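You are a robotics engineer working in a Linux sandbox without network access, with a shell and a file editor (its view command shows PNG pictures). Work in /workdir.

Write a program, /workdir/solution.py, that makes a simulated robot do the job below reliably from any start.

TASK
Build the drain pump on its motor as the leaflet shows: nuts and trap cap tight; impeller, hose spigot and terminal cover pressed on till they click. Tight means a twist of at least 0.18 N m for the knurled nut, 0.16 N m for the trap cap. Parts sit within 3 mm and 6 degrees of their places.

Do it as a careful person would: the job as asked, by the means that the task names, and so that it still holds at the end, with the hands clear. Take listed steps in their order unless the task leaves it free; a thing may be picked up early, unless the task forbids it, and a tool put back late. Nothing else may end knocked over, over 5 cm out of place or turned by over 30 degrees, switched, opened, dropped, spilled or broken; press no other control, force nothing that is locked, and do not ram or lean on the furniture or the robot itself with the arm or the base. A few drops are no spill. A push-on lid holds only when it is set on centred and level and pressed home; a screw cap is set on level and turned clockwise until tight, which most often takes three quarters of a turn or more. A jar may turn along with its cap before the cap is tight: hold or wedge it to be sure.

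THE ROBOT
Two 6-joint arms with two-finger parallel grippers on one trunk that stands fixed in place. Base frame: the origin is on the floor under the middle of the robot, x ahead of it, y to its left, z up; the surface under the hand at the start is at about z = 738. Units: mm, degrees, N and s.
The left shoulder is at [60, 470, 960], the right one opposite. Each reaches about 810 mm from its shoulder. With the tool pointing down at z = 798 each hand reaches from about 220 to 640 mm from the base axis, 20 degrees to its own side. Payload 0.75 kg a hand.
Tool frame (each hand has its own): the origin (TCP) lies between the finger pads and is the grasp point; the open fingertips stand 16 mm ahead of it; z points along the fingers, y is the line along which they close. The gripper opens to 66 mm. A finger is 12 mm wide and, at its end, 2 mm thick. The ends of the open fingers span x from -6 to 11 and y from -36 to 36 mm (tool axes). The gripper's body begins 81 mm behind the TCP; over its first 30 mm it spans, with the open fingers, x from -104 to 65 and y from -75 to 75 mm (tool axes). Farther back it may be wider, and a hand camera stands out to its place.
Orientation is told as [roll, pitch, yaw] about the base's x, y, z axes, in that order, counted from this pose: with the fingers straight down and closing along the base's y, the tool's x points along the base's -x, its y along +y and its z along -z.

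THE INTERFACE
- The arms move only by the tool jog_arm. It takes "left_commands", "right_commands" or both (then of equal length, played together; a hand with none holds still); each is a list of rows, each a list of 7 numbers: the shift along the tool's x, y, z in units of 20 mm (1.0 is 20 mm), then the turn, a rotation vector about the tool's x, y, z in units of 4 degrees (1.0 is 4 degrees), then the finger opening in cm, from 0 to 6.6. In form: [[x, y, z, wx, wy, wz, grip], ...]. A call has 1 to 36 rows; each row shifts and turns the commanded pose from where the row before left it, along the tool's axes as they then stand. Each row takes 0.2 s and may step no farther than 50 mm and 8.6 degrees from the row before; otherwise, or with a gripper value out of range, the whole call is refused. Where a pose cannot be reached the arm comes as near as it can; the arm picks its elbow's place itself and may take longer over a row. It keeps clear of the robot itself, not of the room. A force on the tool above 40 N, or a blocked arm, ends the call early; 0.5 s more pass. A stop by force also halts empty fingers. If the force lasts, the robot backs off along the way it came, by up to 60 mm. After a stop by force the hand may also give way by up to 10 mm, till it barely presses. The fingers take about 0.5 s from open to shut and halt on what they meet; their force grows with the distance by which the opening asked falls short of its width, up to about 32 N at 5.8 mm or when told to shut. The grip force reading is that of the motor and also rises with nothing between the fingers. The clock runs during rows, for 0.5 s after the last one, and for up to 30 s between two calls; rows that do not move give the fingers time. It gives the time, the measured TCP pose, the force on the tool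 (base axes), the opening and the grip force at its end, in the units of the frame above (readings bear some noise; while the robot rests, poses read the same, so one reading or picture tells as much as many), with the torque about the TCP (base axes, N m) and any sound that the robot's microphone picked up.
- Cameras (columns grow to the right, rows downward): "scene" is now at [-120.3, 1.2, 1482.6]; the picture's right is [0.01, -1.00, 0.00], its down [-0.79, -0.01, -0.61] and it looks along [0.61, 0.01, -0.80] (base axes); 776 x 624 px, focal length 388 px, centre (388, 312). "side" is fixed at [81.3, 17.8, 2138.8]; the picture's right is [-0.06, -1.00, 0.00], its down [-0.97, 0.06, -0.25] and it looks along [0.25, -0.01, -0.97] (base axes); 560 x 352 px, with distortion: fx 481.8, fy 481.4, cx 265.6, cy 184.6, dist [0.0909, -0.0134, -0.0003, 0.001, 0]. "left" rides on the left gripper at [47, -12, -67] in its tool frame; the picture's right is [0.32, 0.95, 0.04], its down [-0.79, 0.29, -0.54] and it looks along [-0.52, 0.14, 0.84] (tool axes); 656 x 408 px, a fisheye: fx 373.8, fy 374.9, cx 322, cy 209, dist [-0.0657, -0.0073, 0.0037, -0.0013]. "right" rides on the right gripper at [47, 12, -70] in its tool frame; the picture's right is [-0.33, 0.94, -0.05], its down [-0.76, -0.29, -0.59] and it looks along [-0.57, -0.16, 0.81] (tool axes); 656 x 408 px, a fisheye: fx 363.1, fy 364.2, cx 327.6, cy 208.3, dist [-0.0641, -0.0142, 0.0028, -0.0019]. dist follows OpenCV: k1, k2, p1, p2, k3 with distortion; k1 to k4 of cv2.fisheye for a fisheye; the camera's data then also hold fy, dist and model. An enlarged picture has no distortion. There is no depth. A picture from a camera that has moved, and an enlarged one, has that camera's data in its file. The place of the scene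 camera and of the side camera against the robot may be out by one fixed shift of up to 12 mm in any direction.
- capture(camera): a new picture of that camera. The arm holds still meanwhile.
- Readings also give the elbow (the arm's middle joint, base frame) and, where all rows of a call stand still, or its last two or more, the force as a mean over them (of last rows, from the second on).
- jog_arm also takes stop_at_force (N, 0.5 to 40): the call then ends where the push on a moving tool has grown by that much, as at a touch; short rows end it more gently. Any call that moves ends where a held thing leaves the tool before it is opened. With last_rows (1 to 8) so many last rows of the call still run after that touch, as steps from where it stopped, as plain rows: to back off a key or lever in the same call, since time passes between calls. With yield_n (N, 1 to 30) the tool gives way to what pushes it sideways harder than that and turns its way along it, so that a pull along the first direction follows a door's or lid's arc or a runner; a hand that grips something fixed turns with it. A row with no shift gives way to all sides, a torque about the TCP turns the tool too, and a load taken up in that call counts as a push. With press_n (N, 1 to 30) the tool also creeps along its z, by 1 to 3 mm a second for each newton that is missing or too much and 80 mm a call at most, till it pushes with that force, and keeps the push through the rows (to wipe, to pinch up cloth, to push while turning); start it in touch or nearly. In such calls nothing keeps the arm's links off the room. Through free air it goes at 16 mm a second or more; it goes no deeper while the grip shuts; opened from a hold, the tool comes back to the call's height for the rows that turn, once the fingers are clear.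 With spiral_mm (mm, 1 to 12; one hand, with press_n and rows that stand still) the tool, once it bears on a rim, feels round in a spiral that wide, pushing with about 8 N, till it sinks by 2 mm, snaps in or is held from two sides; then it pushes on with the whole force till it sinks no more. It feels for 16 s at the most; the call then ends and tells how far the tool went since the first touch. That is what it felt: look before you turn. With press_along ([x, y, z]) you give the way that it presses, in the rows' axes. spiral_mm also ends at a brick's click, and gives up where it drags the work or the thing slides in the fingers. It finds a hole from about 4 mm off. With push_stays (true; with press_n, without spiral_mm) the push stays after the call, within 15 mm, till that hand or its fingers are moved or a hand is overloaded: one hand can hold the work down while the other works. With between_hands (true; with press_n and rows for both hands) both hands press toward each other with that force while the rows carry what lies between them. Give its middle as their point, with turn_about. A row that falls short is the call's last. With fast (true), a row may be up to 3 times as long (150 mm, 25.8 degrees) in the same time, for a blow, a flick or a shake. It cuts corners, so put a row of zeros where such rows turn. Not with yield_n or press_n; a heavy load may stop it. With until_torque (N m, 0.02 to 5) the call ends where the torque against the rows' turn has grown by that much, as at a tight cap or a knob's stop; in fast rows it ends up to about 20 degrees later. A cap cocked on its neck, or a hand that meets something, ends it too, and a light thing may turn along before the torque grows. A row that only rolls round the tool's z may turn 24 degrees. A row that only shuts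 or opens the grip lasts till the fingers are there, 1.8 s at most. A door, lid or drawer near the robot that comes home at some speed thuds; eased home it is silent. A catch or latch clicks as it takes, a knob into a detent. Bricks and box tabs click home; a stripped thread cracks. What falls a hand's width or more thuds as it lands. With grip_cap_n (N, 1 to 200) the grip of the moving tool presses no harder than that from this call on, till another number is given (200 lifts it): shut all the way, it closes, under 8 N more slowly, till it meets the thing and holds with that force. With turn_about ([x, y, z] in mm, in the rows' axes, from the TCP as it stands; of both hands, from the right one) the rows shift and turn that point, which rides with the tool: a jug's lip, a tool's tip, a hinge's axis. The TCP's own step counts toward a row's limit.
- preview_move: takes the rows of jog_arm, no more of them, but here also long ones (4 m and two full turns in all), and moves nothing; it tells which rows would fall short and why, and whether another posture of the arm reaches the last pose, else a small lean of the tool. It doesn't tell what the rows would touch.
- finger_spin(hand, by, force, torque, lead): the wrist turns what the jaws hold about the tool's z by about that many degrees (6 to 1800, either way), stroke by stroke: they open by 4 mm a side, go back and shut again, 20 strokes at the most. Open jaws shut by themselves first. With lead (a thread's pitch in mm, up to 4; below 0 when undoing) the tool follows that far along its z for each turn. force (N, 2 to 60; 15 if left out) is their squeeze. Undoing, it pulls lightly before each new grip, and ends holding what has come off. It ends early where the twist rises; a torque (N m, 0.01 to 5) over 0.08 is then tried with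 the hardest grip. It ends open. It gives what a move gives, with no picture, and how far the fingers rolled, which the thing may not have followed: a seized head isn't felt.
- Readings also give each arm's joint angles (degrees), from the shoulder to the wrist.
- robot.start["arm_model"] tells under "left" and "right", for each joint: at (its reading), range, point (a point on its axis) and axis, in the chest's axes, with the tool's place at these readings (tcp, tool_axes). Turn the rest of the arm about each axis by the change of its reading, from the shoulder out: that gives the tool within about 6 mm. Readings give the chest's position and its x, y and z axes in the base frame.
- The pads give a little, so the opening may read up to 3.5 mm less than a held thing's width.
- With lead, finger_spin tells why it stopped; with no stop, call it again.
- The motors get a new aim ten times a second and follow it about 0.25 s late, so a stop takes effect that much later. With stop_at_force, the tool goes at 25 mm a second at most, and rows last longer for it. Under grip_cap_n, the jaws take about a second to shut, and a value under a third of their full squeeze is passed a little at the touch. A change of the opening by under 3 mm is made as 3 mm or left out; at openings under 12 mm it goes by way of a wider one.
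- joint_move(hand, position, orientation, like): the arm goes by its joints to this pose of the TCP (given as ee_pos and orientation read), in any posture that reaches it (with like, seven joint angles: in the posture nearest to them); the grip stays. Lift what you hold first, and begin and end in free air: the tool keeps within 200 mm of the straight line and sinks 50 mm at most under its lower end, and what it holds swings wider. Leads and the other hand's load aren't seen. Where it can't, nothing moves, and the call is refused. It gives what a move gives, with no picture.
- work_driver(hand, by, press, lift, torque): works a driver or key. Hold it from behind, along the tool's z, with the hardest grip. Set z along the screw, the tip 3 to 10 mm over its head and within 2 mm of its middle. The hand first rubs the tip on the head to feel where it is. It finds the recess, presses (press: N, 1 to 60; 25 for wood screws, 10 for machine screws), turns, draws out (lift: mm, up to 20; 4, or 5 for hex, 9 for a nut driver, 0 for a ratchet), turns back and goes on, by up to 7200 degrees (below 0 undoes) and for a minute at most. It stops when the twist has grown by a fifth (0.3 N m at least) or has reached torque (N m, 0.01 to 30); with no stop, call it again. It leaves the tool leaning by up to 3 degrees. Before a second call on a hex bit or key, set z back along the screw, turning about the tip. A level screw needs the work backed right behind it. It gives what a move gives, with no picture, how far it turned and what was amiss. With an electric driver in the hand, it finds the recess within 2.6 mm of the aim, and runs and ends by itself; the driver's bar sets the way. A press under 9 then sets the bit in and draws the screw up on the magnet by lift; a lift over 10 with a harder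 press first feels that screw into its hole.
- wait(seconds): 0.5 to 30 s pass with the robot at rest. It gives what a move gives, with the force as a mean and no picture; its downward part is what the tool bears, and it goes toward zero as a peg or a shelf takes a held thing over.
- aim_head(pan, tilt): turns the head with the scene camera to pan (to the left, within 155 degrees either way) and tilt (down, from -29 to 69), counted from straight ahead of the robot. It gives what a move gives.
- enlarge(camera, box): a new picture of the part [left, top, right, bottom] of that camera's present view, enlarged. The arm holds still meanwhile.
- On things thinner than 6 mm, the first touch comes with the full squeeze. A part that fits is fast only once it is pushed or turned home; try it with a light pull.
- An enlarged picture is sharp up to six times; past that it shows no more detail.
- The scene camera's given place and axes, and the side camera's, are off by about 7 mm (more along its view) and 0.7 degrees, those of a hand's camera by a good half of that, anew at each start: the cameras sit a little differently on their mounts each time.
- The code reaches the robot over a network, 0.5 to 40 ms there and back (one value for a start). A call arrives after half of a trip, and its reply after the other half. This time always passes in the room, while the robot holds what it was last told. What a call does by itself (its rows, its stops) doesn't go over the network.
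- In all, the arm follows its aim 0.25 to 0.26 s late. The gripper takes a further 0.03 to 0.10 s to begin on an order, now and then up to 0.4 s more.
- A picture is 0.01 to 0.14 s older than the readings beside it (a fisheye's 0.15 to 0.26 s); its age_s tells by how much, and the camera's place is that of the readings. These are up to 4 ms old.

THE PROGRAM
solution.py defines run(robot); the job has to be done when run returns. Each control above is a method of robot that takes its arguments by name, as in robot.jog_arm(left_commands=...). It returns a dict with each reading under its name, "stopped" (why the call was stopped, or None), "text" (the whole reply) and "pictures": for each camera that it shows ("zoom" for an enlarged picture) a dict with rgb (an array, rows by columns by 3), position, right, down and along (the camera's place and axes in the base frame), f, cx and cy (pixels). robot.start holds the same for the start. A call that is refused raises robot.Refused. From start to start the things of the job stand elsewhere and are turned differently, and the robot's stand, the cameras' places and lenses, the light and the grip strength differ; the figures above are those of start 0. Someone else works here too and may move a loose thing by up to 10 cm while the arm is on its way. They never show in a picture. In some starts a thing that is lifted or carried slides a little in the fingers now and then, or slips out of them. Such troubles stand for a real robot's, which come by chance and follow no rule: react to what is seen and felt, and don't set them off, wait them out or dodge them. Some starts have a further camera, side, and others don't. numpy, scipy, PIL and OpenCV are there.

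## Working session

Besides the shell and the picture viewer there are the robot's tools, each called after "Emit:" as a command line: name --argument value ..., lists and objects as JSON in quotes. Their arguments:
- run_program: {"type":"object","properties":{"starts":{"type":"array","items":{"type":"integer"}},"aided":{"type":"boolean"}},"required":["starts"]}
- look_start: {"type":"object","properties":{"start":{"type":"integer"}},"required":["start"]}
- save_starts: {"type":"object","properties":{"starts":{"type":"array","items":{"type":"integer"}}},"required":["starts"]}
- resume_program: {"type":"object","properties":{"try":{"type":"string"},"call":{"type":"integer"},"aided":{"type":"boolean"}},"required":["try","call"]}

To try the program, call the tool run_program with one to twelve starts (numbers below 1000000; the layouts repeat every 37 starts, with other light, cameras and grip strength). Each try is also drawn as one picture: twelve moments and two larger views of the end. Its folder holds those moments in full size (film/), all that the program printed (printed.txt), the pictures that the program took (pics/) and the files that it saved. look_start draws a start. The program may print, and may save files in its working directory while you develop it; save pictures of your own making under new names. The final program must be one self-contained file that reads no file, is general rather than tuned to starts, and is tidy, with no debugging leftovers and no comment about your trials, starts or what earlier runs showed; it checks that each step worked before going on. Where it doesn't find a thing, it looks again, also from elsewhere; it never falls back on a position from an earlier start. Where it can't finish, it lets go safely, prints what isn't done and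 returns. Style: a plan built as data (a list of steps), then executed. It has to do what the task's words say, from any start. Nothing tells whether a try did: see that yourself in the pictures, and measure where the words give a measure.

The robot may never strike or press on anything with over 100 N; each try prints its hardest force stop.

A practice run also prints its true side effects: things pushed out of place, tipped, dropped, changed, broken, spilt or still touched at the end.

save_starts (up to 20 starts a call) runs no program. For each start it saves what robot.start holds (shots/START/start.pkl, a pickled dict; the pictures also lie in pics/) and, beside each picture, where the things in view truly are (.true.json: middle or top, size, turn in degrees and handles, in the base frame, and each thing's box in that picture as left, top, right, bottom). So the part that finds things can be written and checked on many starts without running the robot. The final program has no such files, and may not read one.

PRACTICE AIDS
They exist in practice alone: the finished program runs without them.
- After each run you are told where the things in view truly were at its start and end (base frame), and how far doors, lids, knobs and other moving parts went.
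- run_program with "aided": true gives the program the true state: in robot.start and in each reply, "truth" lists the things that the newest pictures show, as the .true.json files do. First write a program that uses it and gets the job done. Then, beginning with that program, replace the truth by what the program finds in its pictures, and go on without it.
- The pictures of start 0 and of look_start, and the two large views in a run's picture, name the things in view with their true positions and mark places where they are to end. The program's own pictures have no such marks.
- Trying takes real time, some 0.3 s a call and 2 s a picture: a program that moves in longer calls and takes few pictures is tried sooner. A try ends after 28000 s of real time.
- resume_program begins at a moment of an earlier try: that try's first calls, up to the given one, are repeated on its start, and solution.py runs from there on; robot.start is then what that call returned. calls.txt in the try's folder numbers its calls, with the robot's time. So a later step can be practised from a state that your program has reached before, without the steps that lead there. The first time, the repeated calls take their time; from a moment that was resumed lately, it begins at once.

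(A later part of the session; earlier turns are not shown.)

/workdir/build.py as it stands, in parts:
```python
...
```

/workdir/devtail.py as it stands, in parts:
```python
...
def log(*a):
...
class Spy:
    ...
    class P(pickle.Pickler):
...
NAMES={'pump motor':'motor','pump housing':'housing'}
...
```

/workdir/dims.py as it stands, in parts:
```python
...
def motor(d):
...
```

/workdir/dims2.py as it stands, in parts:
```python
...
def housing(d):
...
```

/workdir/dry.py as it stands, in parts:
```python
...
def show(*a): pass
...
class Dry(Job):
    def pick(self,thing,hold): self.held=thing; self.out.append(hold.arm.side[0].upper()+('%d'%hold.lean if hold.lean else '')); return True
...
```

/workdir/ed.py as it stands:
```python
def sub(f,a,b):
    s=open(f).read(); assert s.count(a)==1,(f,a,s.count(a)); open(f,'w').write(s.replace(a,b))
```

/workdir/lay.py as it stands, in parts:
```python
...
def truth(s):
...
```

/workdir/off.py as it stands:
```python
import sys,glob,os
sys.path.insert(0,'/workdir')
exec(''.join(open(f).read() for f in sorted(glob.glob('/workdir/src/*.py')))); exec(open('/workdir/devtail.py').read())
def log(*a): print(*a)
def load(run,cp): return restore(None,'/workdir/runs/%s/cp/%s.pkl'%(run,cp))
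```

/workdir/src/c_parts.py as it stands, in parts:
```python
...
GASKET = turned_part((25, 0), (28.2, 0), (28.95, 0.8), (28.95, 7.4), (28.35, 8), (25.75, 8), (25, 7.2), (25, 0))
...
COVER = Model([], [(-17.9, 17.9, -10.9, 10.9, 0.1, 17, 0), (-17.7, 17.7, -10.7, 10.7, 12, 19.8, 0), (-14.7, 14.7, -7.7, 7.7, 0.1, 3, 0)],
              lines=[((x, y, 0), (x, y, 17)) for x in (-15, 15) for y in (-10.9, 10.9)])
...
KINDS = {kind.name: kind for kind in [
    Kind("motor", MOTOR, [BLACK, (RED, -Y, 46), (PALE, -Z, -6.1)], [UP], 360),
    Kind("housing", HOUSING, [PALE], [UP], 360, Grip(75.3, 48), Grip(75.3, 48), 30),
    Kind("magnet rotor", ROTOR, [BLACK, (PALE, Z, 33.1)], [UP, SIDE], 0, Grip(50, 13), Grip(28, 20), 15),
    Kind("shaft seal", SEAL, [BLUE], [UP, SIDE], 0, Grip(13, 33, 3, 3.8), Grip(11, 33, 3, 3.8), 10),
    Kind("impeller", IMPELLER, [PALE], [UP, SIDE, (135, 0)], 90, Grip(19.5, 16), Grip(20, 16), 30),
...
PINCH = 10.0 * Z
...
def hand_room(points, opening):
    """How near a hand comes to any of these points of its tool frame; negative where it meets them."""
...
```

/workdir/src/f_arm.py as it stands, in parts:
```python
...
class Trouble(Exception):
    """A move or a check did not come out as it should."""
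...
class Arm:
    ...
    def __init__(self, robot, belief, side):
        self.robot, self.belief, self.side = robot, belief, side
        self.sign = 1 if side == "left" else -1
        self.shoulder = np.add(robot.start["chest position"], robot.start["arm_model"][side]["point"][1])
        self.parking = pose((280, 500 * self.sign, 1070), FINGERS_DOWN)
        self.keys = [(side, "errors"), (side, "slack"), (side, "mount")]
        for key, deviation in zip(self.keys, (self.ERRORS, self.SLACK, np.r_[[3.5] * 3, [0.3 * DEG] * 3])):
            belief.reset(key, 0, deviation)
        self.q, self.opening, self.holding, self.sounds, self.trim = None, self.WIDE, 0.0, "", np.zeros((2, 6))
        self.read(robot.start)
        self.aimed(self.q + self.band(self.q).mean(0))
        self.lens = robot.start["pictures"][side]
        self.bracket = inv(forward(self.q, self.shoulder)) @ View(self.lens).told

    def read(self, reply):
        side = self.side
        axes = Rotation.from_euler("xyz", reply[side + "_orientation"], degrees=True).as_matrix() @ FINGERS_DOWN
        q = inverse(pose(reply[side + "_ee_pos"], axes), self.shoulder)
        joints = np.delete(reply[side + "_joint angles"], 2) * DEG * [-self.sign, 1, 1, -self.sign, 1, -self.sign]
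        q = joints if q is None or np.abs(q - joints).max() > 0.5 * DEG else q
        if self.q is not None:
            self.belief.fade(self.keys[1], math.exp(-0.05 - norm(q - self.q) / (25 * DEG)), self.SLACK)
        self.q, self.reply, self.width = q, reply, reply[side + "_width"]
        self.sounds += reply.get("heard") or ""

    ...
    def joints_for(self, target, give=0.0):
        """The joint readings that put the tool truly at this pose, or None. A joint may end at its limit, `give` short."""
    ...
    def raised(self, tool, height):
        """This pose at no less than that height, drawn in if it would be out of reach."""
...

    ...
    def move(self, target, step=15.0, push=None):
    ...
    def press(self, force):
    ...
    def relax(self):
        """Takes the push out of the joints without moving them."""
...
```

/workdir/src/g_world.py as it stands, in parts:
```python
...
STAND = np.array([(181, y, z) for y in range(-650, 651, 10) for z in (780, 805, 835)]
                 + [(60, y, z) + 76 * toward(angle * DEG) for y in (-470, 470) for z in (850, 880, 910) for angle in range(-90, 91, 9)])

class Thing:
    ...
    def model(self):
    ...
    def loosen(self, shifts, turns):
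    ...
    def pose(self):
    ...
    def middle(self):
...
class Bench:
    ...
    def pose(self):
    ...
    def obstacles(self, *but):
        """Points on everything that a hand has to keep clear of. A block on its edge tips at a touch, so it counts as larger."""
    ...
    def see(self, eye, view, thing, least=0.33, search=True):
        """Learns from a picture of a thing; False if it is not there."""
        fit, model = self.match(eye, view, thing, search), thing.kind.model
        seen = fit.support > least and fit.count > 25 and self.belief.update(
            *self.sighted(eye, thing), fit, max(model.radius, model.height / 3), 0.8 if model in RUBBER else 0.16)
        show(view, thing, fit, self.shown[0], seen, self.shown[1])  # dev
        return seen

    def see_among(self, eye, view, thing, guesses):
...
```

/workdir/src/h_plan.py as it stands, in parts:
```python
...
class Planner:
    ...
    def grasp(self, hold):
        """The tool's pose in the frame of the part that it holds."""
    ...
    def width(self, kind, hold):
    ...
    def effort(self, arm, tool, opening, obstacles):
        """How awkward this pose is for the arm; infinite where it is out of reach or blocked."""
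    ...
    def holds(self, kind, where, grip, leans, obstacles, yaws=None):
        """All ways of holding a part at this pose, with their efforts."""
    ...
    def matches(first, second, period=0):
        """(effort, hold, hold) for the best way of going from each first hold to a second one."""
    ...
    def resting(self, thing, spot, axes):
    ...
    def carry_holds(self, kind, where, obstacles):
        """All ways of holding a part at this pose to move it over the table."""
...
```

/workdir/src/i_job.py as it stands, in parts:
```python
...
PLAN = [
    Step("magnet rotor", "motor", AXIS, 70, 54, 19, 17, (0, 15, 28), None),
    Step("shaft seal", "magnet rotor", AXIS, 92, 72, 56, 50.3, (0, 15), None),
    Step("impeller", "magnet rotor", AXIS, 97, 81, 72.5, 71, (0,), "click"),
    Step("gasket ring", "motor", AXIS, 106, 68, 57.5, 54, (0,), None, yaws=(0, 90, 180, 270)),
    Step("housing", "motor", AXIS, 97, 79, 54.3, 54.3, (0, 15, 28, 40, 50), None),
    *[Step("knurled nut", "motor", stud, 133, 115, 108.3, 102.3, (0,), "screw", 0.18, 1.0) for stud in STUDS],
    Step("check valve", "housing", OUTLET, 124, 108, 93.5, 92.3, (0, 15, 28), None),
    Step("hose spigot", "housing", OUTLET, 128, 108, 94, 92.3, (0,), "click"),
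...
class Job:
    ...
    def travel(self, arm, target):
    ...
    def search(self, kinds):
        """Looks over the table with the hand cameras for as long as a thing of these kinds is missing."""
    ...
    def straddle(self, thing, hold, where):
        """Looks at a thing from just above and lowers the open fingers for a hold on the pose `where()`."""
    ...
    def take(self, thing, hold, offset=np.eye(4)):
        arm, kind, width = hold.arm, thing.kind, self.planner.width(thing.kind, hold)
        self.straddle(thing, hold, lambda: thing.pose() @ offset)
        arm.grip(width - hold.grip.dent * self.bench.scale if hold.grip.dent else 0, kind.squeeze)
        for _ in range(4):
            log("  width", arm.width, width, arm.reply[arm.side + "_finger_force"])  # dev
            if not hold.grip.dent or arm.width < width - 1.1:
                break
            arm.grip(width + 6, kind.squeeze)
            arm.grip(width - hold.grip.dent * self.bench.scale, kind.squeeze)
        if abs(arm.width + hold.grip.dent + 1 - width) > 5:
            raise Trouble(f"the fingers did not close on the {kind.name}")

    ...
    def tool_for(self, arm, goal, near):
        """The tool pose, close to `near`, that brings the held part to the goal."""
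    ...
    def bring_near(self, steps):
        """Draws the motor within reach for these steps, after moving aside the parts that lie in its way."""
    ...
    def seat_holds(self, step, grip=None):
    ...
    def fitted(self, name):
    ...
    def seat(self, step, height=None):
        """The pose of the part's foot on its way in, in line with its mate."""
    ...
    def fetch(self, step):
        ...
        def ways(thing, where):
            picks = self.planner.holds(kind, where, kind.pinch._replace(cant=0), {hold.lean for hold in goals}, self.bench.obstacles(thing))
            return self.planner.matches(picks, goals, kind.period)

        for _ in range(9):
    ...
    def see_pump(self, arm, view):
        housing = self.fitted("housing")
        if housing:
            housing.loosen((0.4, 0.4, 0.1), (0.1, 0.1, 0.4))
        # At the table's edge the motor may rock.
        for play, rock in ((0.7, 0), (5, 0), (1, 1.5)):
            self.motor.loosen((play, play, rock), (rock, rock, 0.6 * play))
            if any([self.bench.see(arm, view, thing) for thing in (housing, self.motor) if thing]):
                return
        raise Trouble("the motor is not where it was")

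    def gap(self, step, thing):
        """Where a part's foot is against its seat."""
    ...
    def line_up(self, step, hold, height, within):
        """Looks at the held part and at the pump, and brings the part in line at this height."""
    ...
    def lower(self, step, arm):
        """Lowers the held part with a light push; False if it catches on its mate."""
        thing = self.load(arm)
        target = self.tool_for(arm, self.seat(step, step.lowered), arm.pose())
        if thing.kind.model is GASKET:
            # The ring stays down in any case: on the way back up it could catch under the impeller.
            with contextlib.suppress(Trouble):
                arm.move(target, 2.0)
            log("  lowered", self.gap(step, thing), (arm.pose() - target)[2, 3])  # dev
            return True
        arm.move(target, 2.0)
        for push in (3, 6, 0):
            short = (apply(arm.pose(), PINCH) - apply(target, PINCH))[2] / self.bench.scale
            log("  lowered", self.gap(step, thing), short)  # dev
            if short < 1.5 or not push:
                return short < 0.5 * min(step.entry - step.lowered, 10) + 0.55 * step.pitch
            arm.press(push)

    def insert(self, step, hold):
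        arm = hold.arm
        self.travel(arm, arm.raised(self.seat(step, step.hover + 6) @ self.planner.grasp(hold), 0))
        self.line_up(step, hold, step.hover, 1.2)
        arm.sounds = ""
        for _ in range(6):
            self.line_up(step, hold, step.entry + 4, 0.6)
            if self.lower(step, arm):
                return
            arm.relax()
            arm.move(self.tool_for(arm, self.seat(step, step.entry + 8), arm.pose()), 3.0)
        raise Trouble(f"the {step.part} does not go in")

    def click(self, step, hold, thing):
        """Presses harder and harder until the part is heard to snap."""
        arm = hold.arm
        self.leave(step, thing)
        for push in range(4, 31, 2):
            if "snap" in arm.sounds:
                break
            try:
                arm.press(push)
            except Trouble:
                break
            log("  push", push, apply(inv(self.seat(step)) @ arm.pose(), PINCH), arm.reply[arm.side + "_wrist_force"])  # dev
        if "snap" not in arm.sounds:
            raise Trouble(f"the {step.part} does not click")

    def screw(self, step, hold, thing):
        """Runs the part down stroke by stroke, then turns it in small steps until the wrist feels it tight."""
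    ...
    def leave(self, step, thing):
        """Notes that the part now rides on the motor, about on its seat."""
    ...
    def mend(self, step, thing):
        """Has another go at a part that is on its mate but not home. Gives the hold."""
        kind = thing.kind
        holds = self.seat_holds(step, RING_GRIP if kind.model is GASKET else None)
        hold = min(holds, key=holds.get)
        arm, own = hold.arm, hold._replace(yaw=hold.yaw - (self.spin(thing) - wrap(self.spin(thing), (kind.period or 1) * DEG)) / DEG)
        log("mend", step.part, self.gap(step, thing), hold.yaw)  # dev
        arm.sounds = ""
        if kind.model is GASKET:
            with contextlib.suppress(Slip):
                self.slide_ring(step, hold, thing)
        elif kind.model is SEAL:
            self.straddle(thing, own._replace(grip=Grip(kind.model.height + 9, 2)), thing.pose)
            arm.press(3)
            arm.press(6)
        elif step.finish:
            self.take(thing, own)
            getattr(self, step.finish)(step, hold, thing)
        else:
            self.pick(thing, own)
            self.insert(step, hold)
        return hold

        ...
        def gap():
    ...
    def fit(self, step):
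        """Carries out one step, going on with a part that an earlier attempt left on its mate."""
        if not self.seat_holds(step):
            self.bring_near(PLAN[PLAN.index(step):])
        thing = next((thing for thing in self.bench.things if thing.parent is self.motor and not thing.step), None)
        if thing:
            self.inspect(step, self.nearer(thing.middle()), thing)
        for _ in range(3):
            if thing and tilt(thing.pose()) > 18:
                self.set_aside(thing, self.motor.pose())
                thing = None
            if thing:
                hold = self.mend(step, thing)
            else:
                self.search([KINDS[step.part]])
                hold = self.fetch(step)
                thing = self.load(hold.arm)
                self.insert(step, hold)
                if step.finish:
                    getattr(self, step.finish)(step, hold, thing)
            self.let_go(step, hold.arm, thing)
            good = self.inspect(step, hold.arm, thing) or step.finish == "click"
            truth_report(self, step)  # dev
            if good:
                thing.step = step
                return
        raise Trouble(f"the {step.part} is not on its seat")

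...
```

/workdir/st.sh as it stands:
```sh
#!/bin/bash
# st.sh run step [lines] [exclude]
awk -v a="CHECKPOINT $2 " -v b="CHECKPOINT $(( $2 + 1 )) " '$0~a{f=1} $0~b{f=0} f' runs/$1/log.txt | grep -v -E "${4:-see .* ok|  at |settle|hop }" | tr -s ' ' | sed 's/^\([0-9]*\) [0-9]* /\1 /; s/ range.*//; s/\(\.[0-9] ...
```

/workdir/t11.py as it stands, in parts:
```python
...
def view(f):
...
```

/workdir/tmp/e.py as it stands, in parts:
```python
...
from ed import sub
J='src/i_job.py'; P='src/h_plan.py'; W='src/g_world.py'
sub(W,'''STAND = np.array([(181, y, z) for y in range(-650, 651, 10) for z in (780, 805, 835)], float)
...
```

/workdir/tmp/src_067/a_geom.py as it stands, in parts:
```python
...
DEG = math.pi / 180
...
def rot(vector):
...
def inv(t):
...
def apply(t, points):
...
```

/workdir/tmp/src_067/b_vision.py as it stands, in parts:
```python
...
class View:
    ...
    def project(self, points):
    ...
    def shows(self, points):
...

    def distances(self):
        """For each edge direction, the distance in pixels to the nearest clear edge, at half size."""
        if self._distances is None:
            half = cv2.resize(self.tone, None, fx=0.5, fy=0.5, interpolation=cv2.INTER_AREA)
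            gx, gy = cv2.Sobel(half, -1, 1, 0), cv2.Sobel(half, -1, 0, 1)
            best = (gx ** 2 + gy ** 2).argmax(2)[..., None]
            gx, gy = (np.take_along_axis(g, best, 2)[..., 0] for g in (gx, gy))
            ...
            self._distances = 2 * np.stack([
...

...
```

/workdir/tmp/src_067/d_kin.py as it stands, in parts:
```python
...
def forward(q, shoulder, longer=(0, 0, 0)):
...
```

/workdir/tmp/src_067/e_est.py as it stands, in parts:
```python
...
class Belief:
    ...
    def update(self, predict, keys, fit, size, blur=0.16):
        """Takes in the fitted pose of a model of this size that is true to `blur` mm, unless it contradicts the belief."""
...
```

View /workdir/tmp/g.png

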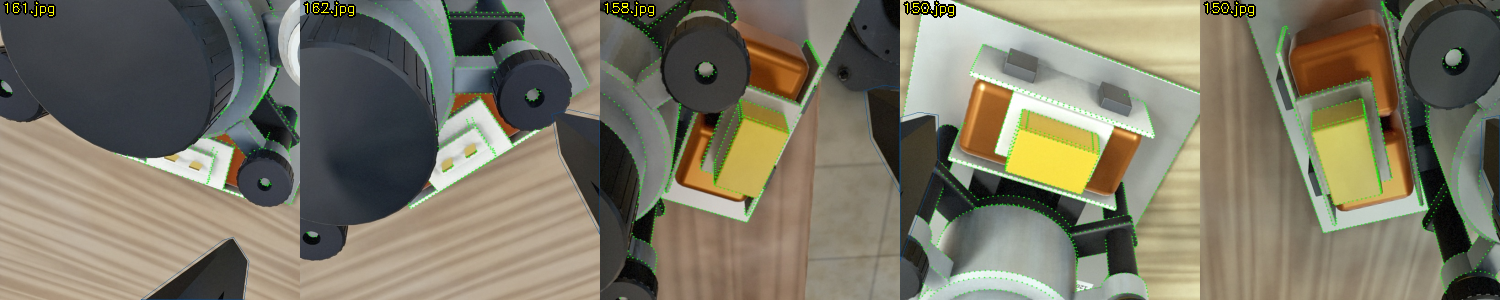

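```bash
cd /workdir && cat > tmp/ov.py <<'E'
import glob,re,collections,numpy as np
S=collections.defaultdict(list);P=collections.defaultdict(list)
for f in sorted(glob.glob('runs/0[5-7]*_start*/log.txt')):
    step=None;last=None;first=None
    for l in open(f):
        m=re.search(r'CHECKPOINT (\w+)',l)
        if m: step=m.group(1)
        m=re.search(r'lowered \[.*\] (\S+)',l)
        if m: S[step].append(float(m.group(1)))
        m=re.search(r'push (\d+) \[\s*(\S+)\s+(\S+)\s+([^\]\s]+)',l)
        if m:
            last=(float(m.group(4)),int(m.group(1))); first=first or last
        elif last and '!' not in l: P[step].append((round(last[0],1),last[1],round(first[0]-last[0],1)));last=first=None
for k in S: print(k,len(S[k]),np.sort(S[k])[:4])
for k in P: print(k,len(P[k]),sorted(P[k])[:6],sorted(P[k])[-2:], 'maxtravel',sorted(p[2] for p in P[k])[-4:])
E
python tmp/ov.py
```

```text
0 60 [-3.56 -3.37 -2.92 -2.72]
1 62 [-4.08 -3.39 -3.25 -2.29]
2 60 [-2.58 -1.67 -0.86 -0.76]
3 62 [-5.95 -2.04 -1.09 -0.81]
4 188 [-0.22 -0.16 -0.15 -0.15]
5 64 [-0.65 -0.63 -0.43 -0.41]
6 45 [-0.44 -0.31 -0.28 -0.24]
7 42 [-0.59 -0.44 -0.16 -0.15]
8 30 [-1.4  -1.24 -0.78 -0.61]
9 27 [-0.32 -0.26 -0.24 -0.21]
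10 33 [-0.5  -0.29 -0.24 -0.21]
11 220 [1.   1.08 1.16 1.22]
12 142 [-4.25 -0.24  0.01  0.08]
None 1 [0.06]
2 50 [(15.3, 8, 1.1), (16.0, 10, 1.1), (16.7, 6, 1.0), (16.7, 8, 1.6), (16.8, 10, 1.1), (17.2, 6, 1.1)] [(20.7, 6, 0.8), (20.8, 10, 1.0)] maxtravel [1.6, 1.7, 1.9, 2.6]
9 25 [(36.0, 8, 1.1), (36.1, 8, 1.0), (36.1, 8, 1.2), (36.3, 8, 1.2), (36.4, 6, 1.2), (36.8, 10, 1.7)] [(42.4, 8, 0.9), (42.5, 8, 0.9)] maxtravel [1.6, 1.6, 1.7, 1.9]
12 22 [(-27.2, 12, 28.5), (9.2, 8, 1.5), (9.8, 4, 0.0), (10.4, 8, 0.9), (10.5, 8, 0.3), (11.1, 4, 0.0)] [(15.6, 4, 0.0), (17.0, 6, 1.2)] maxtravel [1.5, 1.6, 2.2, 28.5]
```

```bash
cd /workdir && python - <<'E'
from ed import sub
sub('src/i_job.py','''        housing = self.fitted("housing")
        if housing:
            housing.loosen((0.4, 0.4, 0.1), (0.1, 0.1, 0.4))
        # At the table's edge the motor may rock.
        for play, rock in ((0.7, 0), (5, 0), (1, 1.5)):
            self.motor.loosen((play, play, rock), (rock, rock, 0.6 * play))
            if any([self.bench.see(arm, view, thing) for thing in (housing, self.motor) if thing]):
                return
''','''        housing = self.fitted("housing")
        # At the table's edge the motor may rock.
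        for play, rock in ((0.7, 0), (5, 0), (1, 1.5)):
            self.motor.loosen((play, play, rock), (rock, rock, 0.6 * play))
            if self.bench.see(arm, view, self.motor):
                if housing:
                    housing.loosen((0.4, 0.4, 0.1), (0.1, 0.1, 0.4))
                    self.bench.see(arm, view, housing)
                return
''')
sub('src/i_job.py','''        """Presses harder and harder until the part is heard to snap."""
        arm = hold.arm
        self.leave(step, thing)
        for push in range(4, 31, 2):
            if "snap" in arm.sounds:
                break
            try:
                arm.press(push)
            except Trouble:
                break
            log("  push", push, apply(inv(self.seat(step)) @ arm.pose(), PINCH), arm.reply[arm.side + "_wrist_force"])  # dev
        if "snap" not in arm.sounds:
''','''        """Presses harder and harder until the part is heard to snap, unless the hand sinks past the seat."""
        arm = hold.arm
        lowest = arm.pose()[2, 3] - self.gap(step, thing)[2] - 5
        with contextlib.suppress(Trouble):
            for push in range(4, 31, 2):
                if "snap" not in arm.sounds and arm.pose()[2, 3] > lowest:
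                    arm.press(push)
                    log("  push", push, apply(inv(self.seat(step)) @ arm.pose(), PINCH), arm.reply[arm.side + "_wrist_force"], arm.pose()[2, 3] - lowest)  # dev
        if "snap" in arm.sounds or arm.pose()[2, 3] > lowest:
            self.leave(step, thing)
        if "snap" not in arm.sounds:
''')
sub('src/b_vision.py','''    def distances(self):
''','''    def yellow(self, points):
        """The share of these points that appear on yellow."""
        u, v = self.project(points[self.shows(points)]).astype(int).T
        r, g, b = np.log(self.rgb[v, u] + 8.0).T
        return np.sum((g - b > 0.45) & (r - g < 0.45)) / max(len(u), 1)

    def distances(self):
''')
sub('src/g_world.py','''        seen = fit.support > least and fit.count > 25 and self.belief.update(
''','''        # The bare terminal block has much the same edges as its cover, but is white.
        bare = model is COVER and thing.parent is self.motor and view.yellow(apply(fit.pose, model.cloud)) < 0.2
        seen = fit.support > least and fit.count > 25 and not bare and self.belief.update(
''')
sub('src/g_world.py','''        show(view, thing, fit, self.shown[0], seen, self.shown[1])  # dev
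''','''        show(view, thing, fit, self.shown[0], seen, self.shown[1])  # dev
        if model is COVER: log("  yellow", view.yellow(apply(fit.pose, model.cloud)))  # dev
''')
E
cat > tmp/t41.py <<'E'
exec(open('/workdir/off.py').read())
job=load('071_start41',2); step=PLAN[2]; kind=KINDS[step.part]
th=[t for t in job.bench.things if t.kind is kind][0]
goals=job.seat_holds(step); print(th.middle(),sorted(goals.values())[:3])
picks=job.planner.holds(kind,th.pose(),kind.pinch,(0,),job.bench.obstacles(th))
for h,e in picks.items():
    tool=th.pose()@job.planner.grasp(h); q=h.arm.joints_for(tool)
    print(h.arm.side,h.lean,h.yaw,e,q/DEG, hand_room(apply(inv(forward(q,h.arm.shoulder)),STAND),66), forward(q,h.arm.shoulder)[:3,3], tool[:3,3], tool[:3,0])
E
python tmp/t41.py; ./st.sh 071_start41 2 14 'stops so far'; grep -m3 '!!' runs/071_start41/log.txt | cut -c1-300; cat dry.py | head -70
```

```text
[ 245.47 -410.19  743.95] [np.float64(1.156544957956103), np.float64(1.1980140249962454), np.float64(1.2323117376255075)]
right 0 120 9.859134026151388 [  18.8     8.59  153.85   -1.54   17.22 -143.96] 15.4221859866242 [ 245.44 -408.73  761.84] [ 242.59 -409.32  762.42] [ 0.96 -0.29  0.  ]
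294 CHECKPOINT 2 call 294
294 take impeller right 0 120 (19.5, 16, 3.0, 0, 0, 0)
300 see 43 impeller ok 0.7 552 [-0.6 2. -0.2 0. 0.3 0.2]
309 settle 8 [3.6 3.9 7.2] [ 0.4 0.7 0.7 -0.7 -0.7 0.7 ]
309 TROUBLE the hand does not get to the impeller
323 see 44 motor ok 0.7 1035 [ 0.4 0. 0.2 -0.1 -0.1 0.2]
323 see 44 housing ok 0.6 575 [-0.1 -0.1 -0.4 0.1 -0.1 0. ]
323 see 44 rotor block ok 0.7 130 [-0.6 0.4 0.8 0.4 0.3 0. ]
323 see 44 gasket ring ok 0.8 226 [ 0.4 0.3 -0.3 0.2 -0.1 0. ]
323 see 44 trap cap ok 0.8 125 [ 1. -0.7 -1.1 -0.2 -0.9 0. ]
323 see 44 impeller ok 0.6 101 [ 0. -0.5 0.4 -0.1 -0.1 -0.1]
323 see 44 terminal cover ok 0.6 75 [ 0.1 -0.3 -0.2 -0.1 0.3 -0.1]
323 see 44 coin strainer ok 0.7 113 [ 2.8 -1.6 -3.9 0.9 0.2 -0.1]
323 see 44 hose spigot ok 0.7 123 [ 0.3 -0.1 0.3 -0. -0.1 0. ]
from lay import *
import sys,time,types
exec(src())
def show(*a): pass
def log(*a): pass
class R: pass
def make(s,rng=None):
    r=R(); r.start=pickle.load(open(f'shots/{s}/start.pkl','rb')); job=Dry(r); b=job.bench
    T=truth(s)
    if rng:
        S=[t for t in T if t['name'] in KINDS and t['name'] not in('gasket ring','rotor block','trap cap')]
        for t,c in zip(S,rng.permutation([t['centre'] for t in S])): t['centre']=list(c+rng.normal(0,4,3)); t['yaw']=rng.uniform(0,360)
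        tru(T,'pump motor')['yaw']+=180*rng.integers(2)+rng.uniform(-8,8); tru(T,'pump housing')['yaw']+=180*rng.integers(2)
        s=rng.uniform(0,99)
    m=tru(T,'pump motor'); sc=m['size'][1]/185
    job.belief.reset('bench',[sc,m['foot_top_z'][0]],[.004,1.5])
    view=View(r.start['pictures']['scene']); job.head.told=view.told; b.ground=Chart(b,view,job.head.camera()).ground()
    for t in T:
        n=t['name'].replace('pump ','')
        if n not in KINDS: continue
        th=b.motor if n=='motor' else Thing(KINDS[n],b); W=upright([*t['centre'][:2],b.top],t.get('yaw',0)*DEG)
        if n=='motor': W=W@pose([0,12.5*sc,0])
        else: b.things.append(th)
        if n=='housing': W=W@pose([-5.8*sc,-12.8*sc,0])
        if n=='hose spigot': W=upright([*t['centre'][:2],b.top+16.5*sc],s*77*DEG)@pose([0,0,0],rot(Y*90*DEG))@pose([0,0,-26*sc])
        b.rest(th,W,1.5,1)
    return job
class Dry(Job):
    def pick(self,thing,hold): self.held=thing; self.out.append(hold.arm.side[0].upper()+('%d'%hold.lean if hold.lean else '')); return True
    def hop(self,thing,remaining,keep_out=None):
        try: pick,goal,place=self.planner.first_hop(thing,remaining,keep_out)
        except Trouble:
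            im=draw(self); P=lambda p:(int(320-p[1]/2),int(345-p[0]/2)); ob=self.bench.obstacles(thing)
            cv2.circle(im,P(thing.middle()),6,(0,0,0),-1)
            for p in np.vstack(self.planner.spots(thing,ob)):
                H=self.planner.holds(thing.kind,self.planner.resting(thing,p,np.eye(3)),thing.kind.waist,CARRY_LEANS,ob)
                cv2.circle(im,P(p),2,[(99,99,99),(255,0,255),(0,160,0)][len({h.arm for h in H})],-1)
            F.append(im); self.out.append('picks%d'%len(self.planner.holds(thing.kind,thing.pose(),thing.kind.waist,CARRY_LEANS,ob))); raise
        self.bench.rest(thing,goal@upright((0,0,0),(place.yaw-pick.yaw)*DEG),1,1); self.out.append(pick.arm.side[0]+'%d'%pick.lean)
    def draw(self,pull):
        m=self.bench.motor; W0=m.pose(); W=pull.stage
        self.bench.rest(m,W,1,1); self.out.append('PULL%s%d,lean%d,rot%d,c%d'%(pull.hold.arm.side[0],norm((W-W0)[:3,3]),pull.hold.lean,rotvec(inv(W0)@W)[2]/DEG,pull.cost))
def draw(job):
    im=np.full((260,640,3),255,np.uint8); P=lambda p:(int(320-p[1]/2),int(345-p[0]/2))
    for sg in(1,-1): cv2.circle(im,P((60,470*sg)),280,(200,200,200),1)
    for p in job.bench.ground: cv2.circle(im,P(p),1,(170,220,170),-1)
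    for t in job.bench.things: cv2.polylines(im,[cv2.convexHull(np.array([P(p) for p in t.cloud()]))],True,(0,0,255) if t.kind.name=='motor' else (255,0,0) if t.kind.waist else (0,140,255),2)
    return im
L=[];F=[]
for s in [int(a) for a in sys.argv[1:]] or range(20):
    job=make(s%20,np.random.default_rng(s) if s>19 else None); job.out=[]; t0=time.time()
    try:
        oh=lambda:cKDTree(job.bench.ground).query(apply(job.motor.pose(),np.array([(x,y,0) for x in(-75,75) for y in(-105,80)])*job.bench.scale)[:,:2])[0].max()
        o0=oh(); job.bring_near(PLAN); job.make_room(PLAN); L.append(draw(job)); job.out.append('OH %d->%d edge %d axis %d'%(o0,oh(),job.bench.ground[np.abs(job.bench.ground[:,1])<60,0].min()-36,min(norm((job.motor.pose()[:3,3]-a.shoulder)[:2]) for a in job.arms)))
        if os.environ.get('Q'): raise Trouble('')
        for step in PLAN:
            job.out.append('|'+step.part.split()[-1][:3])
            try:
                hold=job.fetch(step); th=job.held
            except Trouble as e:
                if 'in sight' not in str(e): job.out.append('!!'+str(e))
                th=next((t for t in job.bench.things if t.loose and t.kind.name==step.part),None)
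                if not th: th=Thing(KINDS[step.part],job.bench); job.bench.things.append(th)
            th.put(job.motor,job.seat(step),1,1); th.step=step
    except Trouble as e: job.out.append('!!'+str(e))
    o=' '.join(job.out); print(s,'%.0fs'%(time.time()-t0),o if '!!' in o or os.environ.get('V') else o.split('|')[0],flush=True)
mont(F,3,500) if F else mont(L,4,400)
```

```bash
cd /workdir && python - <<'E'
from ed import sub
sub('dry.py',"def pick(self,thing,hold): self.held=thing;","def pick(self,thing,hold):\n        e=self.planner.effort(hold.arm,thing.pose()@self.planner.grasp(hold),min(66,self.planner.width(thing.kind,hold)+8),self.bench.obstacles(thing))\n        if e>5.5: self.out.insert(0,'%s:%.1f'%(thing.kind.name[-4:],e))\n        self.held=thing;")
E
time python dry.py 2>&1 | sed 's/PULL[^ ]* //g; s/OH .*axis [0-9]*//' | cut -c1-150
```

```text
0 10s r0 r0 r0 r0 r0  
1 9s r0  
2 6s  nut:19.3  
3 3s  nut:6.7  
4 5s ller:9.9 r-40 r0 r15 r0  
5 9s r0  
6 6s  
7 5s l0  
8 5s  
9 5s r0 r0 r0  
10 9s l0 l0 l0  
11 13s l0 l0 l0  
12 7s  
13 3s r0 r0  
14 9s seal:6.3 r0  
15 4s l-40 r0  
16 9s r0 r0 r0  
17 3s  nut:6.0  
18 5s r0 r0  
19 9s r0 r0 r0 r0 r90  
real	2m17.494s
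user	2m16.750s
sys	0m0.916s
```

```bash
cd /workdir && python - <<'E'
import pickle
s=pickle.load(open('shots/0/start.pkl','rb')); print(s['arm_model']['right']['range'])
E
grep -E "MOVED|TROUBLE|CHECKPOINT [5-7]|found knurled" runs/071_start52/log.txt | cut -c1-140 | head -20; grep -h MOVED runs/0[4-7]*/log.txt | awk '{$1="";$2="";print}' | sort | uniq | wc -l
```

```text
[[-175.0, 175.0], [-104.0, 70.0], [0.0, 0.0], [2.0, 178.0], [-175.0, 175.0], [-105.0, 126.0], [-175.0, 175.0]]
11 6 found knurled nut 1.69 [ 570.07 -201.65  746.42] 0.0
11 6 found knurled nut 1.63 [340.7   35.52 746.4 ] 0.0
11 6 found knurled nut 1.61 [ 639.6  -132.13  746.44] 0.0
188 312 TROUBLE the shaft seal is not in the hand as it was
451 707 CHECKPOINT 5 call 451
604 890 CHECKPOINT 6 call 604
742 1058 CHECKPOINT 7 call 742
746 1066 TROUBLE the knurled nut is not where it was
747 1066   MOVED knurled nut [695.0, -86.0, 747.0] tilt 0 by 79.58
760 1077 found knurled nut 1.71 [695.73 -83.57 747.1 ] 0.0
765 1085 TROUBLE no way to move the knurled nut
784 1103 TROUBLE no way to move the knurled nut
803 1121 TROUBLE no way to move the knurled nut
822 1139 TROUBLE no way to move the knurled nut
841 1157 TROUBLE no way to move the knurled nut
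860 1175 TROUBLE no way to move the knurled nut
267
```

```bash
cd /workdir && for f in runs/0[3-7]*/log.txt; do grep -A2 "is not where it was" $f | grep MOVED | head -1 | sed "s|^|$(echo $f | cut -d/ -f2) |"; done | awk '{$2="";$3="";print}' | sort -t_ -k2 | uniq -f1 | cut -c1-120; python - <<'E'
from lay import *
import numpy as np
D=[]
for s in range(20):
    for t in truth(s):
        if t['name'] in ('magnet rotor','shaft seal','impeller','gasket ring','pump housing','knurled nut','check valve','hose spigot','coin strainer','trap cap','terminal cover'):
            D.append(t['centre'][:2])
D=np.array(D,float); far=lambda P:np.minimum(np.hypot(P[:,0]-60,P[:,1]-470),np.hypot(P[:,0]-60,P[:,1]+470))
print(np.percentile(far(D),[50,75,90,97,100]))
r=np.random.default_rng(0); P=np.repeat(D,200,0); a=r.uniform(0,6.283,len(P)); P+=np.c_[np.cos(a),np.sin(a)]*r.uniform(40,100,len(P))[:,None]
print([(k,round(100*np.mean(far(P)>k),2)) for k in (700,715,725,735,745,760)], 'near',[(k,round(100*np.mean(P[:,0]<k),2)) for k in (200,215,230)], D[:,0].min())
E
```

```text
050_start1   MOVED housing [492.0, 118.0, 780.0] tilt 0 by 100.77
056_start11   MOVED gasket ring [389.0, 139.0, 807.0] tilt None by 11.62
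056_start13   MOVED coin strainer [294.0, -408.0, 752.0] tilt 0 by 94.22
040_start16   MOVED magnet rotor [334.0, -175.0, 805.0] tilt 87 by 26.63
060_start16   MOVED trap cap [493.0, -100.0, 754.0] tilt 0 by 88.73
040_start19   MOVED impeller [531.0, 524.0, 741.0] tilt 0 by 85.9
050_start3   MOVED gasket ring [279.0, 499.0, 1047.0] tilt None by 556.33
065_start37   MOVED coin strainer [306.0, -238.0, 758.0] tilt 0 by 82.68
056_start4   MOVED impeller [238.0, -498.0, 744.0] tilt 0 by 90.08
065_start45   MOVED impeller [341.0, 67.0, 757.0] tilt 0 by 56.66
065_start49   MOVED impeller [599.0, -297.0, 752.0] tilt 0 by 91.17
050_start5   MOVED gasket ring [434.0, 125.0, 743.0] tilt None by 545.5
064_start5   MOVED impeller [479.0, -16.0, 751.0] tilt 0 by 82.12
063_start5   MOVED magnet rotor [344.0, -97.0, 815.0] tilt 82 by 27.05
071_start52   MOVED knurled nut [695.0, -86.0, 747.0] tilt 0 by 79.58
056_start7   MOVED coin strainer [302.0, -119.0, 759.0] tilt 0 by 84.22
056_start9   MOVED knurled nut [616.0, -201.0, 743.0] tilt 0 by 62.16
[447.44 529.21 596.07 660.5  702.78]
[(700, np.float64(1.6)), (715, np.float64(1.0)), (725, np.float64(0.69)), (735, np.float64(0.45)), (745, np.float64(0.28)), (760, np.float64(0.11))] near [(200, np.float64(1.51)), (215, np.float64(2.51)), (230, np.float64(3.73))] 218.0
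```

```bash
cd /workdir && python - <<'E'
from ed import sub
sub('src/i_job.py','''            return self.planner.matches(picks, goals, kind.period)
''','''            return self.planner.matches({hold: effort for hold, effort in picks.items() if effort < 9}, goals, kind.period)
''')
sub('src/g_world.py','76 * toward','88 * toward')
E
cat > tmp/map.py <<'E'
exec(open('/workdir/off.py').read())
job=load('071_start41',2)
for name,tip in (('knurled nut',0),('impeller',0),('gasket ring',0),('trap cap',0),('housing',0),('terminal cover',0),('hose spigot',90)):
    th=[t for t in job.bench.things if t.kind.name==name][0]; print(name)
    for x in (200,215,230,250):
        row=''
        for y in range(-600,-280,30):
            H=job.planner.carry_holds(th.kind,job.planner.resting(th,(x,y),rot(Z*y)@rot(Y*tip*DEG)),STAND); row+='%3s'%(int(min(H.values())) if H else '--')
        print(' ',x,row,end='')
    print()
E
python tmp/map.py; V=1 python dry.py 2 4 | cut -c1-400
```

```text
knurled nut
  200   2  2  3  2  3  3  3  3  2  3  3  215   2  2  2  2  2  2  2  2  2  2  2  230   2  2  2  2  2  2  2  2  2  2  2  250   2  2  2  2  2  2  2  2  2  2  2
impeller
  200   3  3  3  2  3  3  3  3  2  3  3  215   2  2  2  2  2  2  2  2  2  2  2  230   2  2  2  2  2  2  2  2  2  2  2  250   2  2  2  2  2  2  2  2  2  2  2
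gasket ring
  200   3  3  3  3  3  3  3  3  3  3  3  215   3  3  3  3  3  3  3  3  3  3  3  230   3  3  3  3  3  3  3  3  3  3  3  250   3  3  3  3  3  3  3  3  3  3  3
trap cap
  200   2  2  3  2  3  2  2  3  2  3  2  215   2  2  2  2  2  2  2  2  2  2  2  230   2  2  2  2  2  2  2  2  2  2  2  250   2  2  2  2  2  2  2  2  2  2  2
housing
  200  19 -- -- 12 -- -- -- -- 11 -- 11  215   2  2  2  2  2  2  2  2  2  3  2  230   1  1  1  1  1  1  1  1  1  1  1  250   1  1  1  1  1  1  1  1  1  1  1
terminal cover
  200   2  3 13 -- -- -- -- --  6  3  3  215   2  2  2  3  9 --  8  3  2  2  2  230   2  2  2  2  2  3  2  2  2  2  2  250   2  2  2  2  2  2  2  2  2  2  2
hose spigot
  200   7 -- 13 -- -- -- -- -- --  7 --  215   5 --  3 --  8  9 --  4 --  5 --  230   5  6  1  6  6  6  5  2  6  5  6  250   5  4  1  3  4  3  2  1  4  4  3
2 6s PULLr33,lean0,rot10,c83 OH 5->15 edge 222 axis 485 |rot L15 |sea R |imp R |rin L |hou L15 |nut r-40 R |nut L |nut l-40 R |val L |spi r90 r52 R |str R15 |cap R |cov R12
4 6s r-40 r0 r15 r0 PULLr110,lean0,rot0,c160 OH 5->40 edge 246 axis 501 |rot L15 |sea L15 |imp r-40 R |rin L |hou L28 |nut R |nut R |nut r15 R |val R |spi R |str R |cap R |cov L20
```

```bash
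cd /workdir && python build.py all devtail.py "run=guarded(resumed('/workdir/runs/071_startK/cp/11.pkl', 11, 13))"
```

```text
import ok 2127 lines
```

Emit:
resume_program --try "071_start53" --call 1045 --aided true

```text
start 53: the program ran to its end; ended at 1631 s after 178 calls; force stops 7, the hardest at 40 N; side effects: dp cover is still touched; picture: runs/072_start53/film.png
truly, at the start (base frame, mm): pump motor middle [550.0, 45.0, 794.0], turned 129.0 degrees; magnet rotor middle [362.0, 377.0, 770.0], turned 168.0 degrees; shaft seal middle [639.0, -260.0, 748.0]; gasket ring middle [519.0, 178.0, 744.0]; pump housing middle [678.0, 262.0, 776.0], turned 143.0 degrees; check valve middle [418.0, -292.0, 753.0], turned 126.0 degrees; coin strainer middle [369.0, -146.0, 759.0], turned -68.0 degrees; impeller middle [445.0, 373.0, 751.0], turned 52.0 degrees; knurled nut middle [376.0, -40.0, 748.0], turned 163.0 degrees; knurled nut middle [345.0, 278.0, 748.0], turned 140.0 degrees; knurled nut middle [562.0, -224.0, 748.0], turned -55.0 degrees; hose spigot middle [670.0, -121.0, 756.0], turned 156.0 degrees; trap cap middle [482.0, -187.0, 754.0], turned -116.0 degrees; terminal cover middle [576.0, -140.0, 750.0], turned 177.0 degrees; rotor block middle [433.0, 235.0, 750.0], turned -68.0 degrees
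truly, at the end (base frame, mm): pump motor middle [394.0, -128.0, 844.0], turned 166.0 degrees; magnet rotor middle [393.0, -127.0, 829.0], turned 47.0 degrees; shaft seal middle [391.0, -135.0, 834.0]; gasket ring middle [392.0, -137.0, 835.0]; pump housing middle [380.0, -165.0, 844.0], turned 166.0 degrees; check valve middle [332.0, -173.0, 841.0], turned 170.0 degrees; coin strainer middle [383.0, -183.0, 868.0], turned -14.0 degrees; impeller middle [388.0, -152.0, 847.0], turned -47.0 degrees; knurled nut middle [346.0, -145.0, 892.0], turned -35.0 degrees; knurled nut middle [435.0, -166.0, 885.0], turned 98.0 degrees; knurled nut middle [373.0, -204.0, 818.0], turned -172.0 degrees; hose spigot middle [330.0, -182.0, 849.0], turned -11.0 degrees; trap cap middle [382.0, -190.0, 875.0], turned -178.0 degrees; terminal cover middle [405.0, -96.0, 888.0], turned -14.0 degrees; rotor block middle [433.0, 235.0, 750.0], turned -68.0 degrees; leaflet middle [857.0, -115.0, 877.0], turned -94.0 degrees
Trouble: the right arm was stopped in row 3 (right hand): the force on the tool passed its limit at 40 N (the readings are from after the stop); the commanded pose is now the measured one.
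Trouble: the right arm was stopped in row 6 (right hand): the force on the tool passed its limit at 40 N (the readings are from after the stop); the commanded pose is now the measured one.
Trouble: the right arm was stopped in row 5 (right hand): the force on the tool passed its limit at 40 N (the readings are from after the stop); the commanded pose is now the measured one.
Trouble: the right arm was stopped in row 3 (right hand): the force on the tool passed its limit at 40 N (the readings are from after the stop); the commanded pose is now the measured one.
Trouble: the right arm was stopped in row 5 (right hand): the force on the tool passed its limit at 40 N (the readings are from after the stop); the commanded pose is now the measured one.
Trouble: the right arm was stopped in row 3 (right hand): the force on the tool passed its limit at 40 N (the readings are from after the stop); the commanded pose is now the measured one.
Trouble: the right arm was stopped in row 4 (right hand): the force on the tool passed its limit at 40 N (the readings are from after the stop); the commanded pose is now the measured one.
EXC Trouble('too many attempts have failed')
```

```bash
cd /workdir && ./st.sh 072_start53 11 60 'settle|stops so far|see .* ok' | cut -c1-120; ./st.sh 072_start53 12 36 'stops so far' | cut -c1-150
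```

```text
1045 CHECKPOINT 11 call 1045
1045 take trap cap right 0 0 (16, 56, 0, 0, 0, 0)
1051 at [ 0.8 -0.4 0.1]
1052 width 50.6 51.9 22.5
1056 held [-1.7 -0.0 21.8] [ -0.0 0.0 -57.3 ]
1059 held [-1.7 0.0 21.7] [ 0. 0.0 -57.3 ]
1063 lowered [-0.5 -0.7 8.2] 2.9
1064 lowered [-0.5 -0.6 8.1] 2.79
1065 lowered [-0.5 -0.6 8.0] 2.69
1067 twist 42.1 0.1 [ 1.1 0.1 19.8]
1069 twist 59.7 0.0 [ 1.3 -0.1 19.7]
1070 twist 63.4 0.0 [ 1.3 -0.2 19.6]
1072 twist 80.4 0.0 [ 1.4 -0.3 19.3]
1083 regrip [-0.1 -0.1 7.1] [-0.0 -0.2] [-0.6 -1.1 4.6]
1088 regrip [0.0 0.0 6.9] [-0.0 -0.1] [-0.4 -0.3 1.2 ]
1110 twist 119.1 0.0 [ 0.6 0.2 18.7]
1118 regrip [-0.1 -0.1 3.9] [-0.1 -0.2] [ 0.3 -0.8 1.3 ]
1121 regrip [-0.0 -0.0 3.7] [-0.2 -0.2] [ 1.2 -0.8 1.1]
1142 twist 77.4 0.0 [ 0.6 -0.2 17.9 ]
1153 regrip [-0.1 -0.1 0.5] [-0.1 -0.2] [ 0.2 -0.9 -0.6]
1156 regrip [-0.0 -0.0 0.4] [-0.1 -0.2] [ 0.3 -1.3 -0.8]
1160 twist -147.2 0.1 [ 0.4 1. 18.6]
1161 twist -144.0 0.2 [ 0.5 1.0 18.5]
1162 twist -140.5 0.2 [ 0.5 0.9 18.5]
1168 seated True [-0.2 -0.2 0.9] 0.37
1172 seated True [-0.0 -0.0 0.4 ] 0.17
1172 TRUTH trap cap [-1.3 0.6 0.3] tilt 0 yaw -168.0 motor [406.0, -137.0] 165.0
1172 CHECKPOINT 12 call 1172
1172 take terminal cover right 20 90 (14, 22, 3.0, 0, 0, 0)
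1176 see 156 terminal cover ok 0.6 461 [-0.1 -1.1 -0.4 -1.1 0.4 2.2]
1176 yellow 0.94
1178 settle 2 [ 0.3 -0.4 0.0] [ 0.0 -0.0 0.0 0.0 -0.0 0.0]
1179 at [1.2 1.1 1.2]
1179 settle 0 [-1.2 -0.7 -1.6] [ 0.0 -0.0 0.0 0.0 -0.0 0.0]
1180 width 32.5 33.4 21.7
1185 see 157 terminal cover ok 0.8 159 [-0.2 0.4 -0.1 0.9 0.2 -0.7]
1185 yellow 0.88
1185 held [ 6.2 0.1 19.8] [-18.7 -0.0 -54.1]
1185 see 157 motor ok 0.7 707 [-0. 0.5 -0.5 0.1 -0.2 -0. ]
1185 see 157 housing ok 0.6 168 [-0.1 -0.2 0.1 -0. -0.2 0.2]
1187 settle 2 [0.3 0.6 0.4] [ 0. 0.0 -0.3 -0.1 0.3 -0.0]
1189 see 158 terminal cover ok 0.8 170 [ 0.2 1.1 -0.6 0.7 -0.5 -0.4]
1189 yellow 0.93
1189 held [ 5.7 0. 20.2] [-18.0 0.2 -54.3]
1189 see 158 motor ok 0.7 670 [ 0.2 0.2 -0.4 0.1 -0.1 -0. ]
1189 see 158 housing ok 0.6 178 [-0.4 -0.9 0.2 -0.1 0.1 0.6]
1195 settle 5 [0.0 0.8 0.4] [ 0.0 -0.1 0.1 -0.2 0.1 0.2 ]
1196 lowered [-0.2 -1.0 6.3] 5.52
1197 lowered [-0.0 -0.9 6.2] 5.4
1198 lowered [ 0.2 -1.7 4.4] 3.51
1199 ! jog_arm {'heard': 'snap'}
1202 see 159 terminal cover ok 0.7 169 [-0. 0.8 1. 3.1 -0. 0.4]
1202 yellow 0.89
1202 held [ 4.7 0.0 19.7] [-15.2 0.3 -55.2]
1202 see 159 motor NO 0.8 525 [ 0.6 -0.1 3.1 -2. -0.1 0.2]
1202 see 159 motor NO 0.8 525 [ 0.6 -0.1 3.1 -2. -0.1 0.2]
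1202 see 159 motor ok 0.7 526 [ 0.6 -0.1 3.1 -2. -0.1 0.2]
1202 see 159 housing ok 0.7 209 [-0.4 -1. 0.1 -0.2 0.1 0.4]
1203 TROUBLE the right arm was stopped in row 3 (right hand): the force on the tool passed its limit at 40 N (the readings are fro
1207 TROUBLE the right arm was stopped in row 6 (right hand): the force on the tool passed its limit at 40 N (the readings are fro
1208 MOVED motor [405.0, -124.0, 846.0] tilt 55 by 56.68
1208 MOVED magnet rotor [405.0, -124.0, 831.0] tilt 55 by 52.15
1208 MOVED shaft seal [403.0, -131.0, 835.0] tilt None by 42.15
```

```bash
cd /workdir && python - <<'E'
import glob,re,collections
C=collections.Counter()
for f in sorted(glob.glob('runs/0[5-7]*_start*/log.txt')):
    step=None
    for l in open(f):
        m=re.search(r'CHECKPOINT (\w+)',l)
        if m: step=m.group(1)
        m=re.search(r"'heard': '([^']*)'",l)
        if m: C[step,m.group(1)]+=1
print(sorted(C.items(),key=str))
from ed import sub
sub('src/i_job.py','''        arm = hold.arm
        self.travel(arm, arm.raised(self.seat(step, step.hover + 6) @ self.planner.grasp(hold), 0))
        self.line_up(step, hold, step.hover, 1.2)
        arm.sounds = ""
        for _ in range(6):
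            self.line_up(step, hold, step.entry + 4, 0.6)
            if self.lower(step, arm):
                return
            arm.relax()
            arm.move(self.tool_for(arm, self.seat(step, step.entry + 8), arm.pose()), 3.0)
''','''        arm = hold.arm
        self.travel(arm, arm.raised(self.seat(step, step.hover + 6) @ self.planner.grasp(hold), 0))
        self.line_up(step, hold, step.hover, 1.2)
        for _ in range(6):
            self.line_up(step, hold, step.entry + 4, 0.6)
            if self.lower(step, arm):
                return
            # The part may still slip in and click, and would then lift the pump with it.
            arm.relax()
            if not arm.clicked:
                arm.move(self.tool_for(arm, self.seat(step, step.entry + 8), arm.pose()), 3.0)
            if arm.clicked:
                return
''')
sub('src/i_job.py','''                if "snap" not in arm.sounds and arm.pose()[2, 3] > lowest:''','''                if not arm.clicked and arm.pose()[2, 3] > lowest:''')
sub('src/i_job.py','''        if "snap" in arm.sounds or arm.pose()[2, 3] > lowest:
            self.leave(step, thing)
        if "snap" not in arm.sounds:
''','''        if arm.clicked or arm.pose()[2, 3] > lowest:
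            self.leave(step, thing)
        if not arm.clicked:
''')
sub('src/i_job.py','''            raise Trouble(f"the {step.part} does not click")
''','''            raise Trouble(f"the {step.part} does not click")
        thing.step = step
''')
sub('src/i_job.py','''        arm.sounds = ""
        if kind.model is GASKET:''','''        if kind.model is GASKET:''')
sub('src/i_job.py','''        self.straddle(thing, hold, lambda: thing.pose() @ offset)
''','''        arm.clicked = False
        self.straddle(thing, hold, lambda: thing.pose() @ offset)
''')
sub('src/f_arm.py','''self.holding, self.sounds, self.trim = None, self.WIDE, 0.0, "",''','''self.holding, self.clicked, self.trim = None, self.WIDE, 0.0, False,''')
sub('src/f_arm.py','''        self.sounds += reply.get("heard") or ""''','''        self.clicked |= "snap" in (reply.get("heard") or "")''')
sub('src/i_job.py','''        if not self.seat_holds(step):
            self.bring_near(''','''        if any(thing.step is step for thing in self.bench.things):
            return
        if not self.seat_holds(step):
            self.bring_near(''')
sub('src/i_job.py','''            if short < 1.5 or not push:
                return short <''','''            if short < 1.5 or not push:
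                return arm.clicked or short <''')
sub('devtail.py','''    return job
NAMES''','''    for a in job.arms: a.clicked=getattr(a,'clicked',False)
    for t in job.bench.things: t.step=t.step and PLAN[PLAN.index(t.step)]
    return job
NAMES''')
E
grep -n sounds src/*.py
```

```text
[(('12', 'snap'), 24), (('2', 'snap'), 51), (('3', 'thud'), 1), (('4', 'thud'), 1), (('9', 'snap'), 25)]
```

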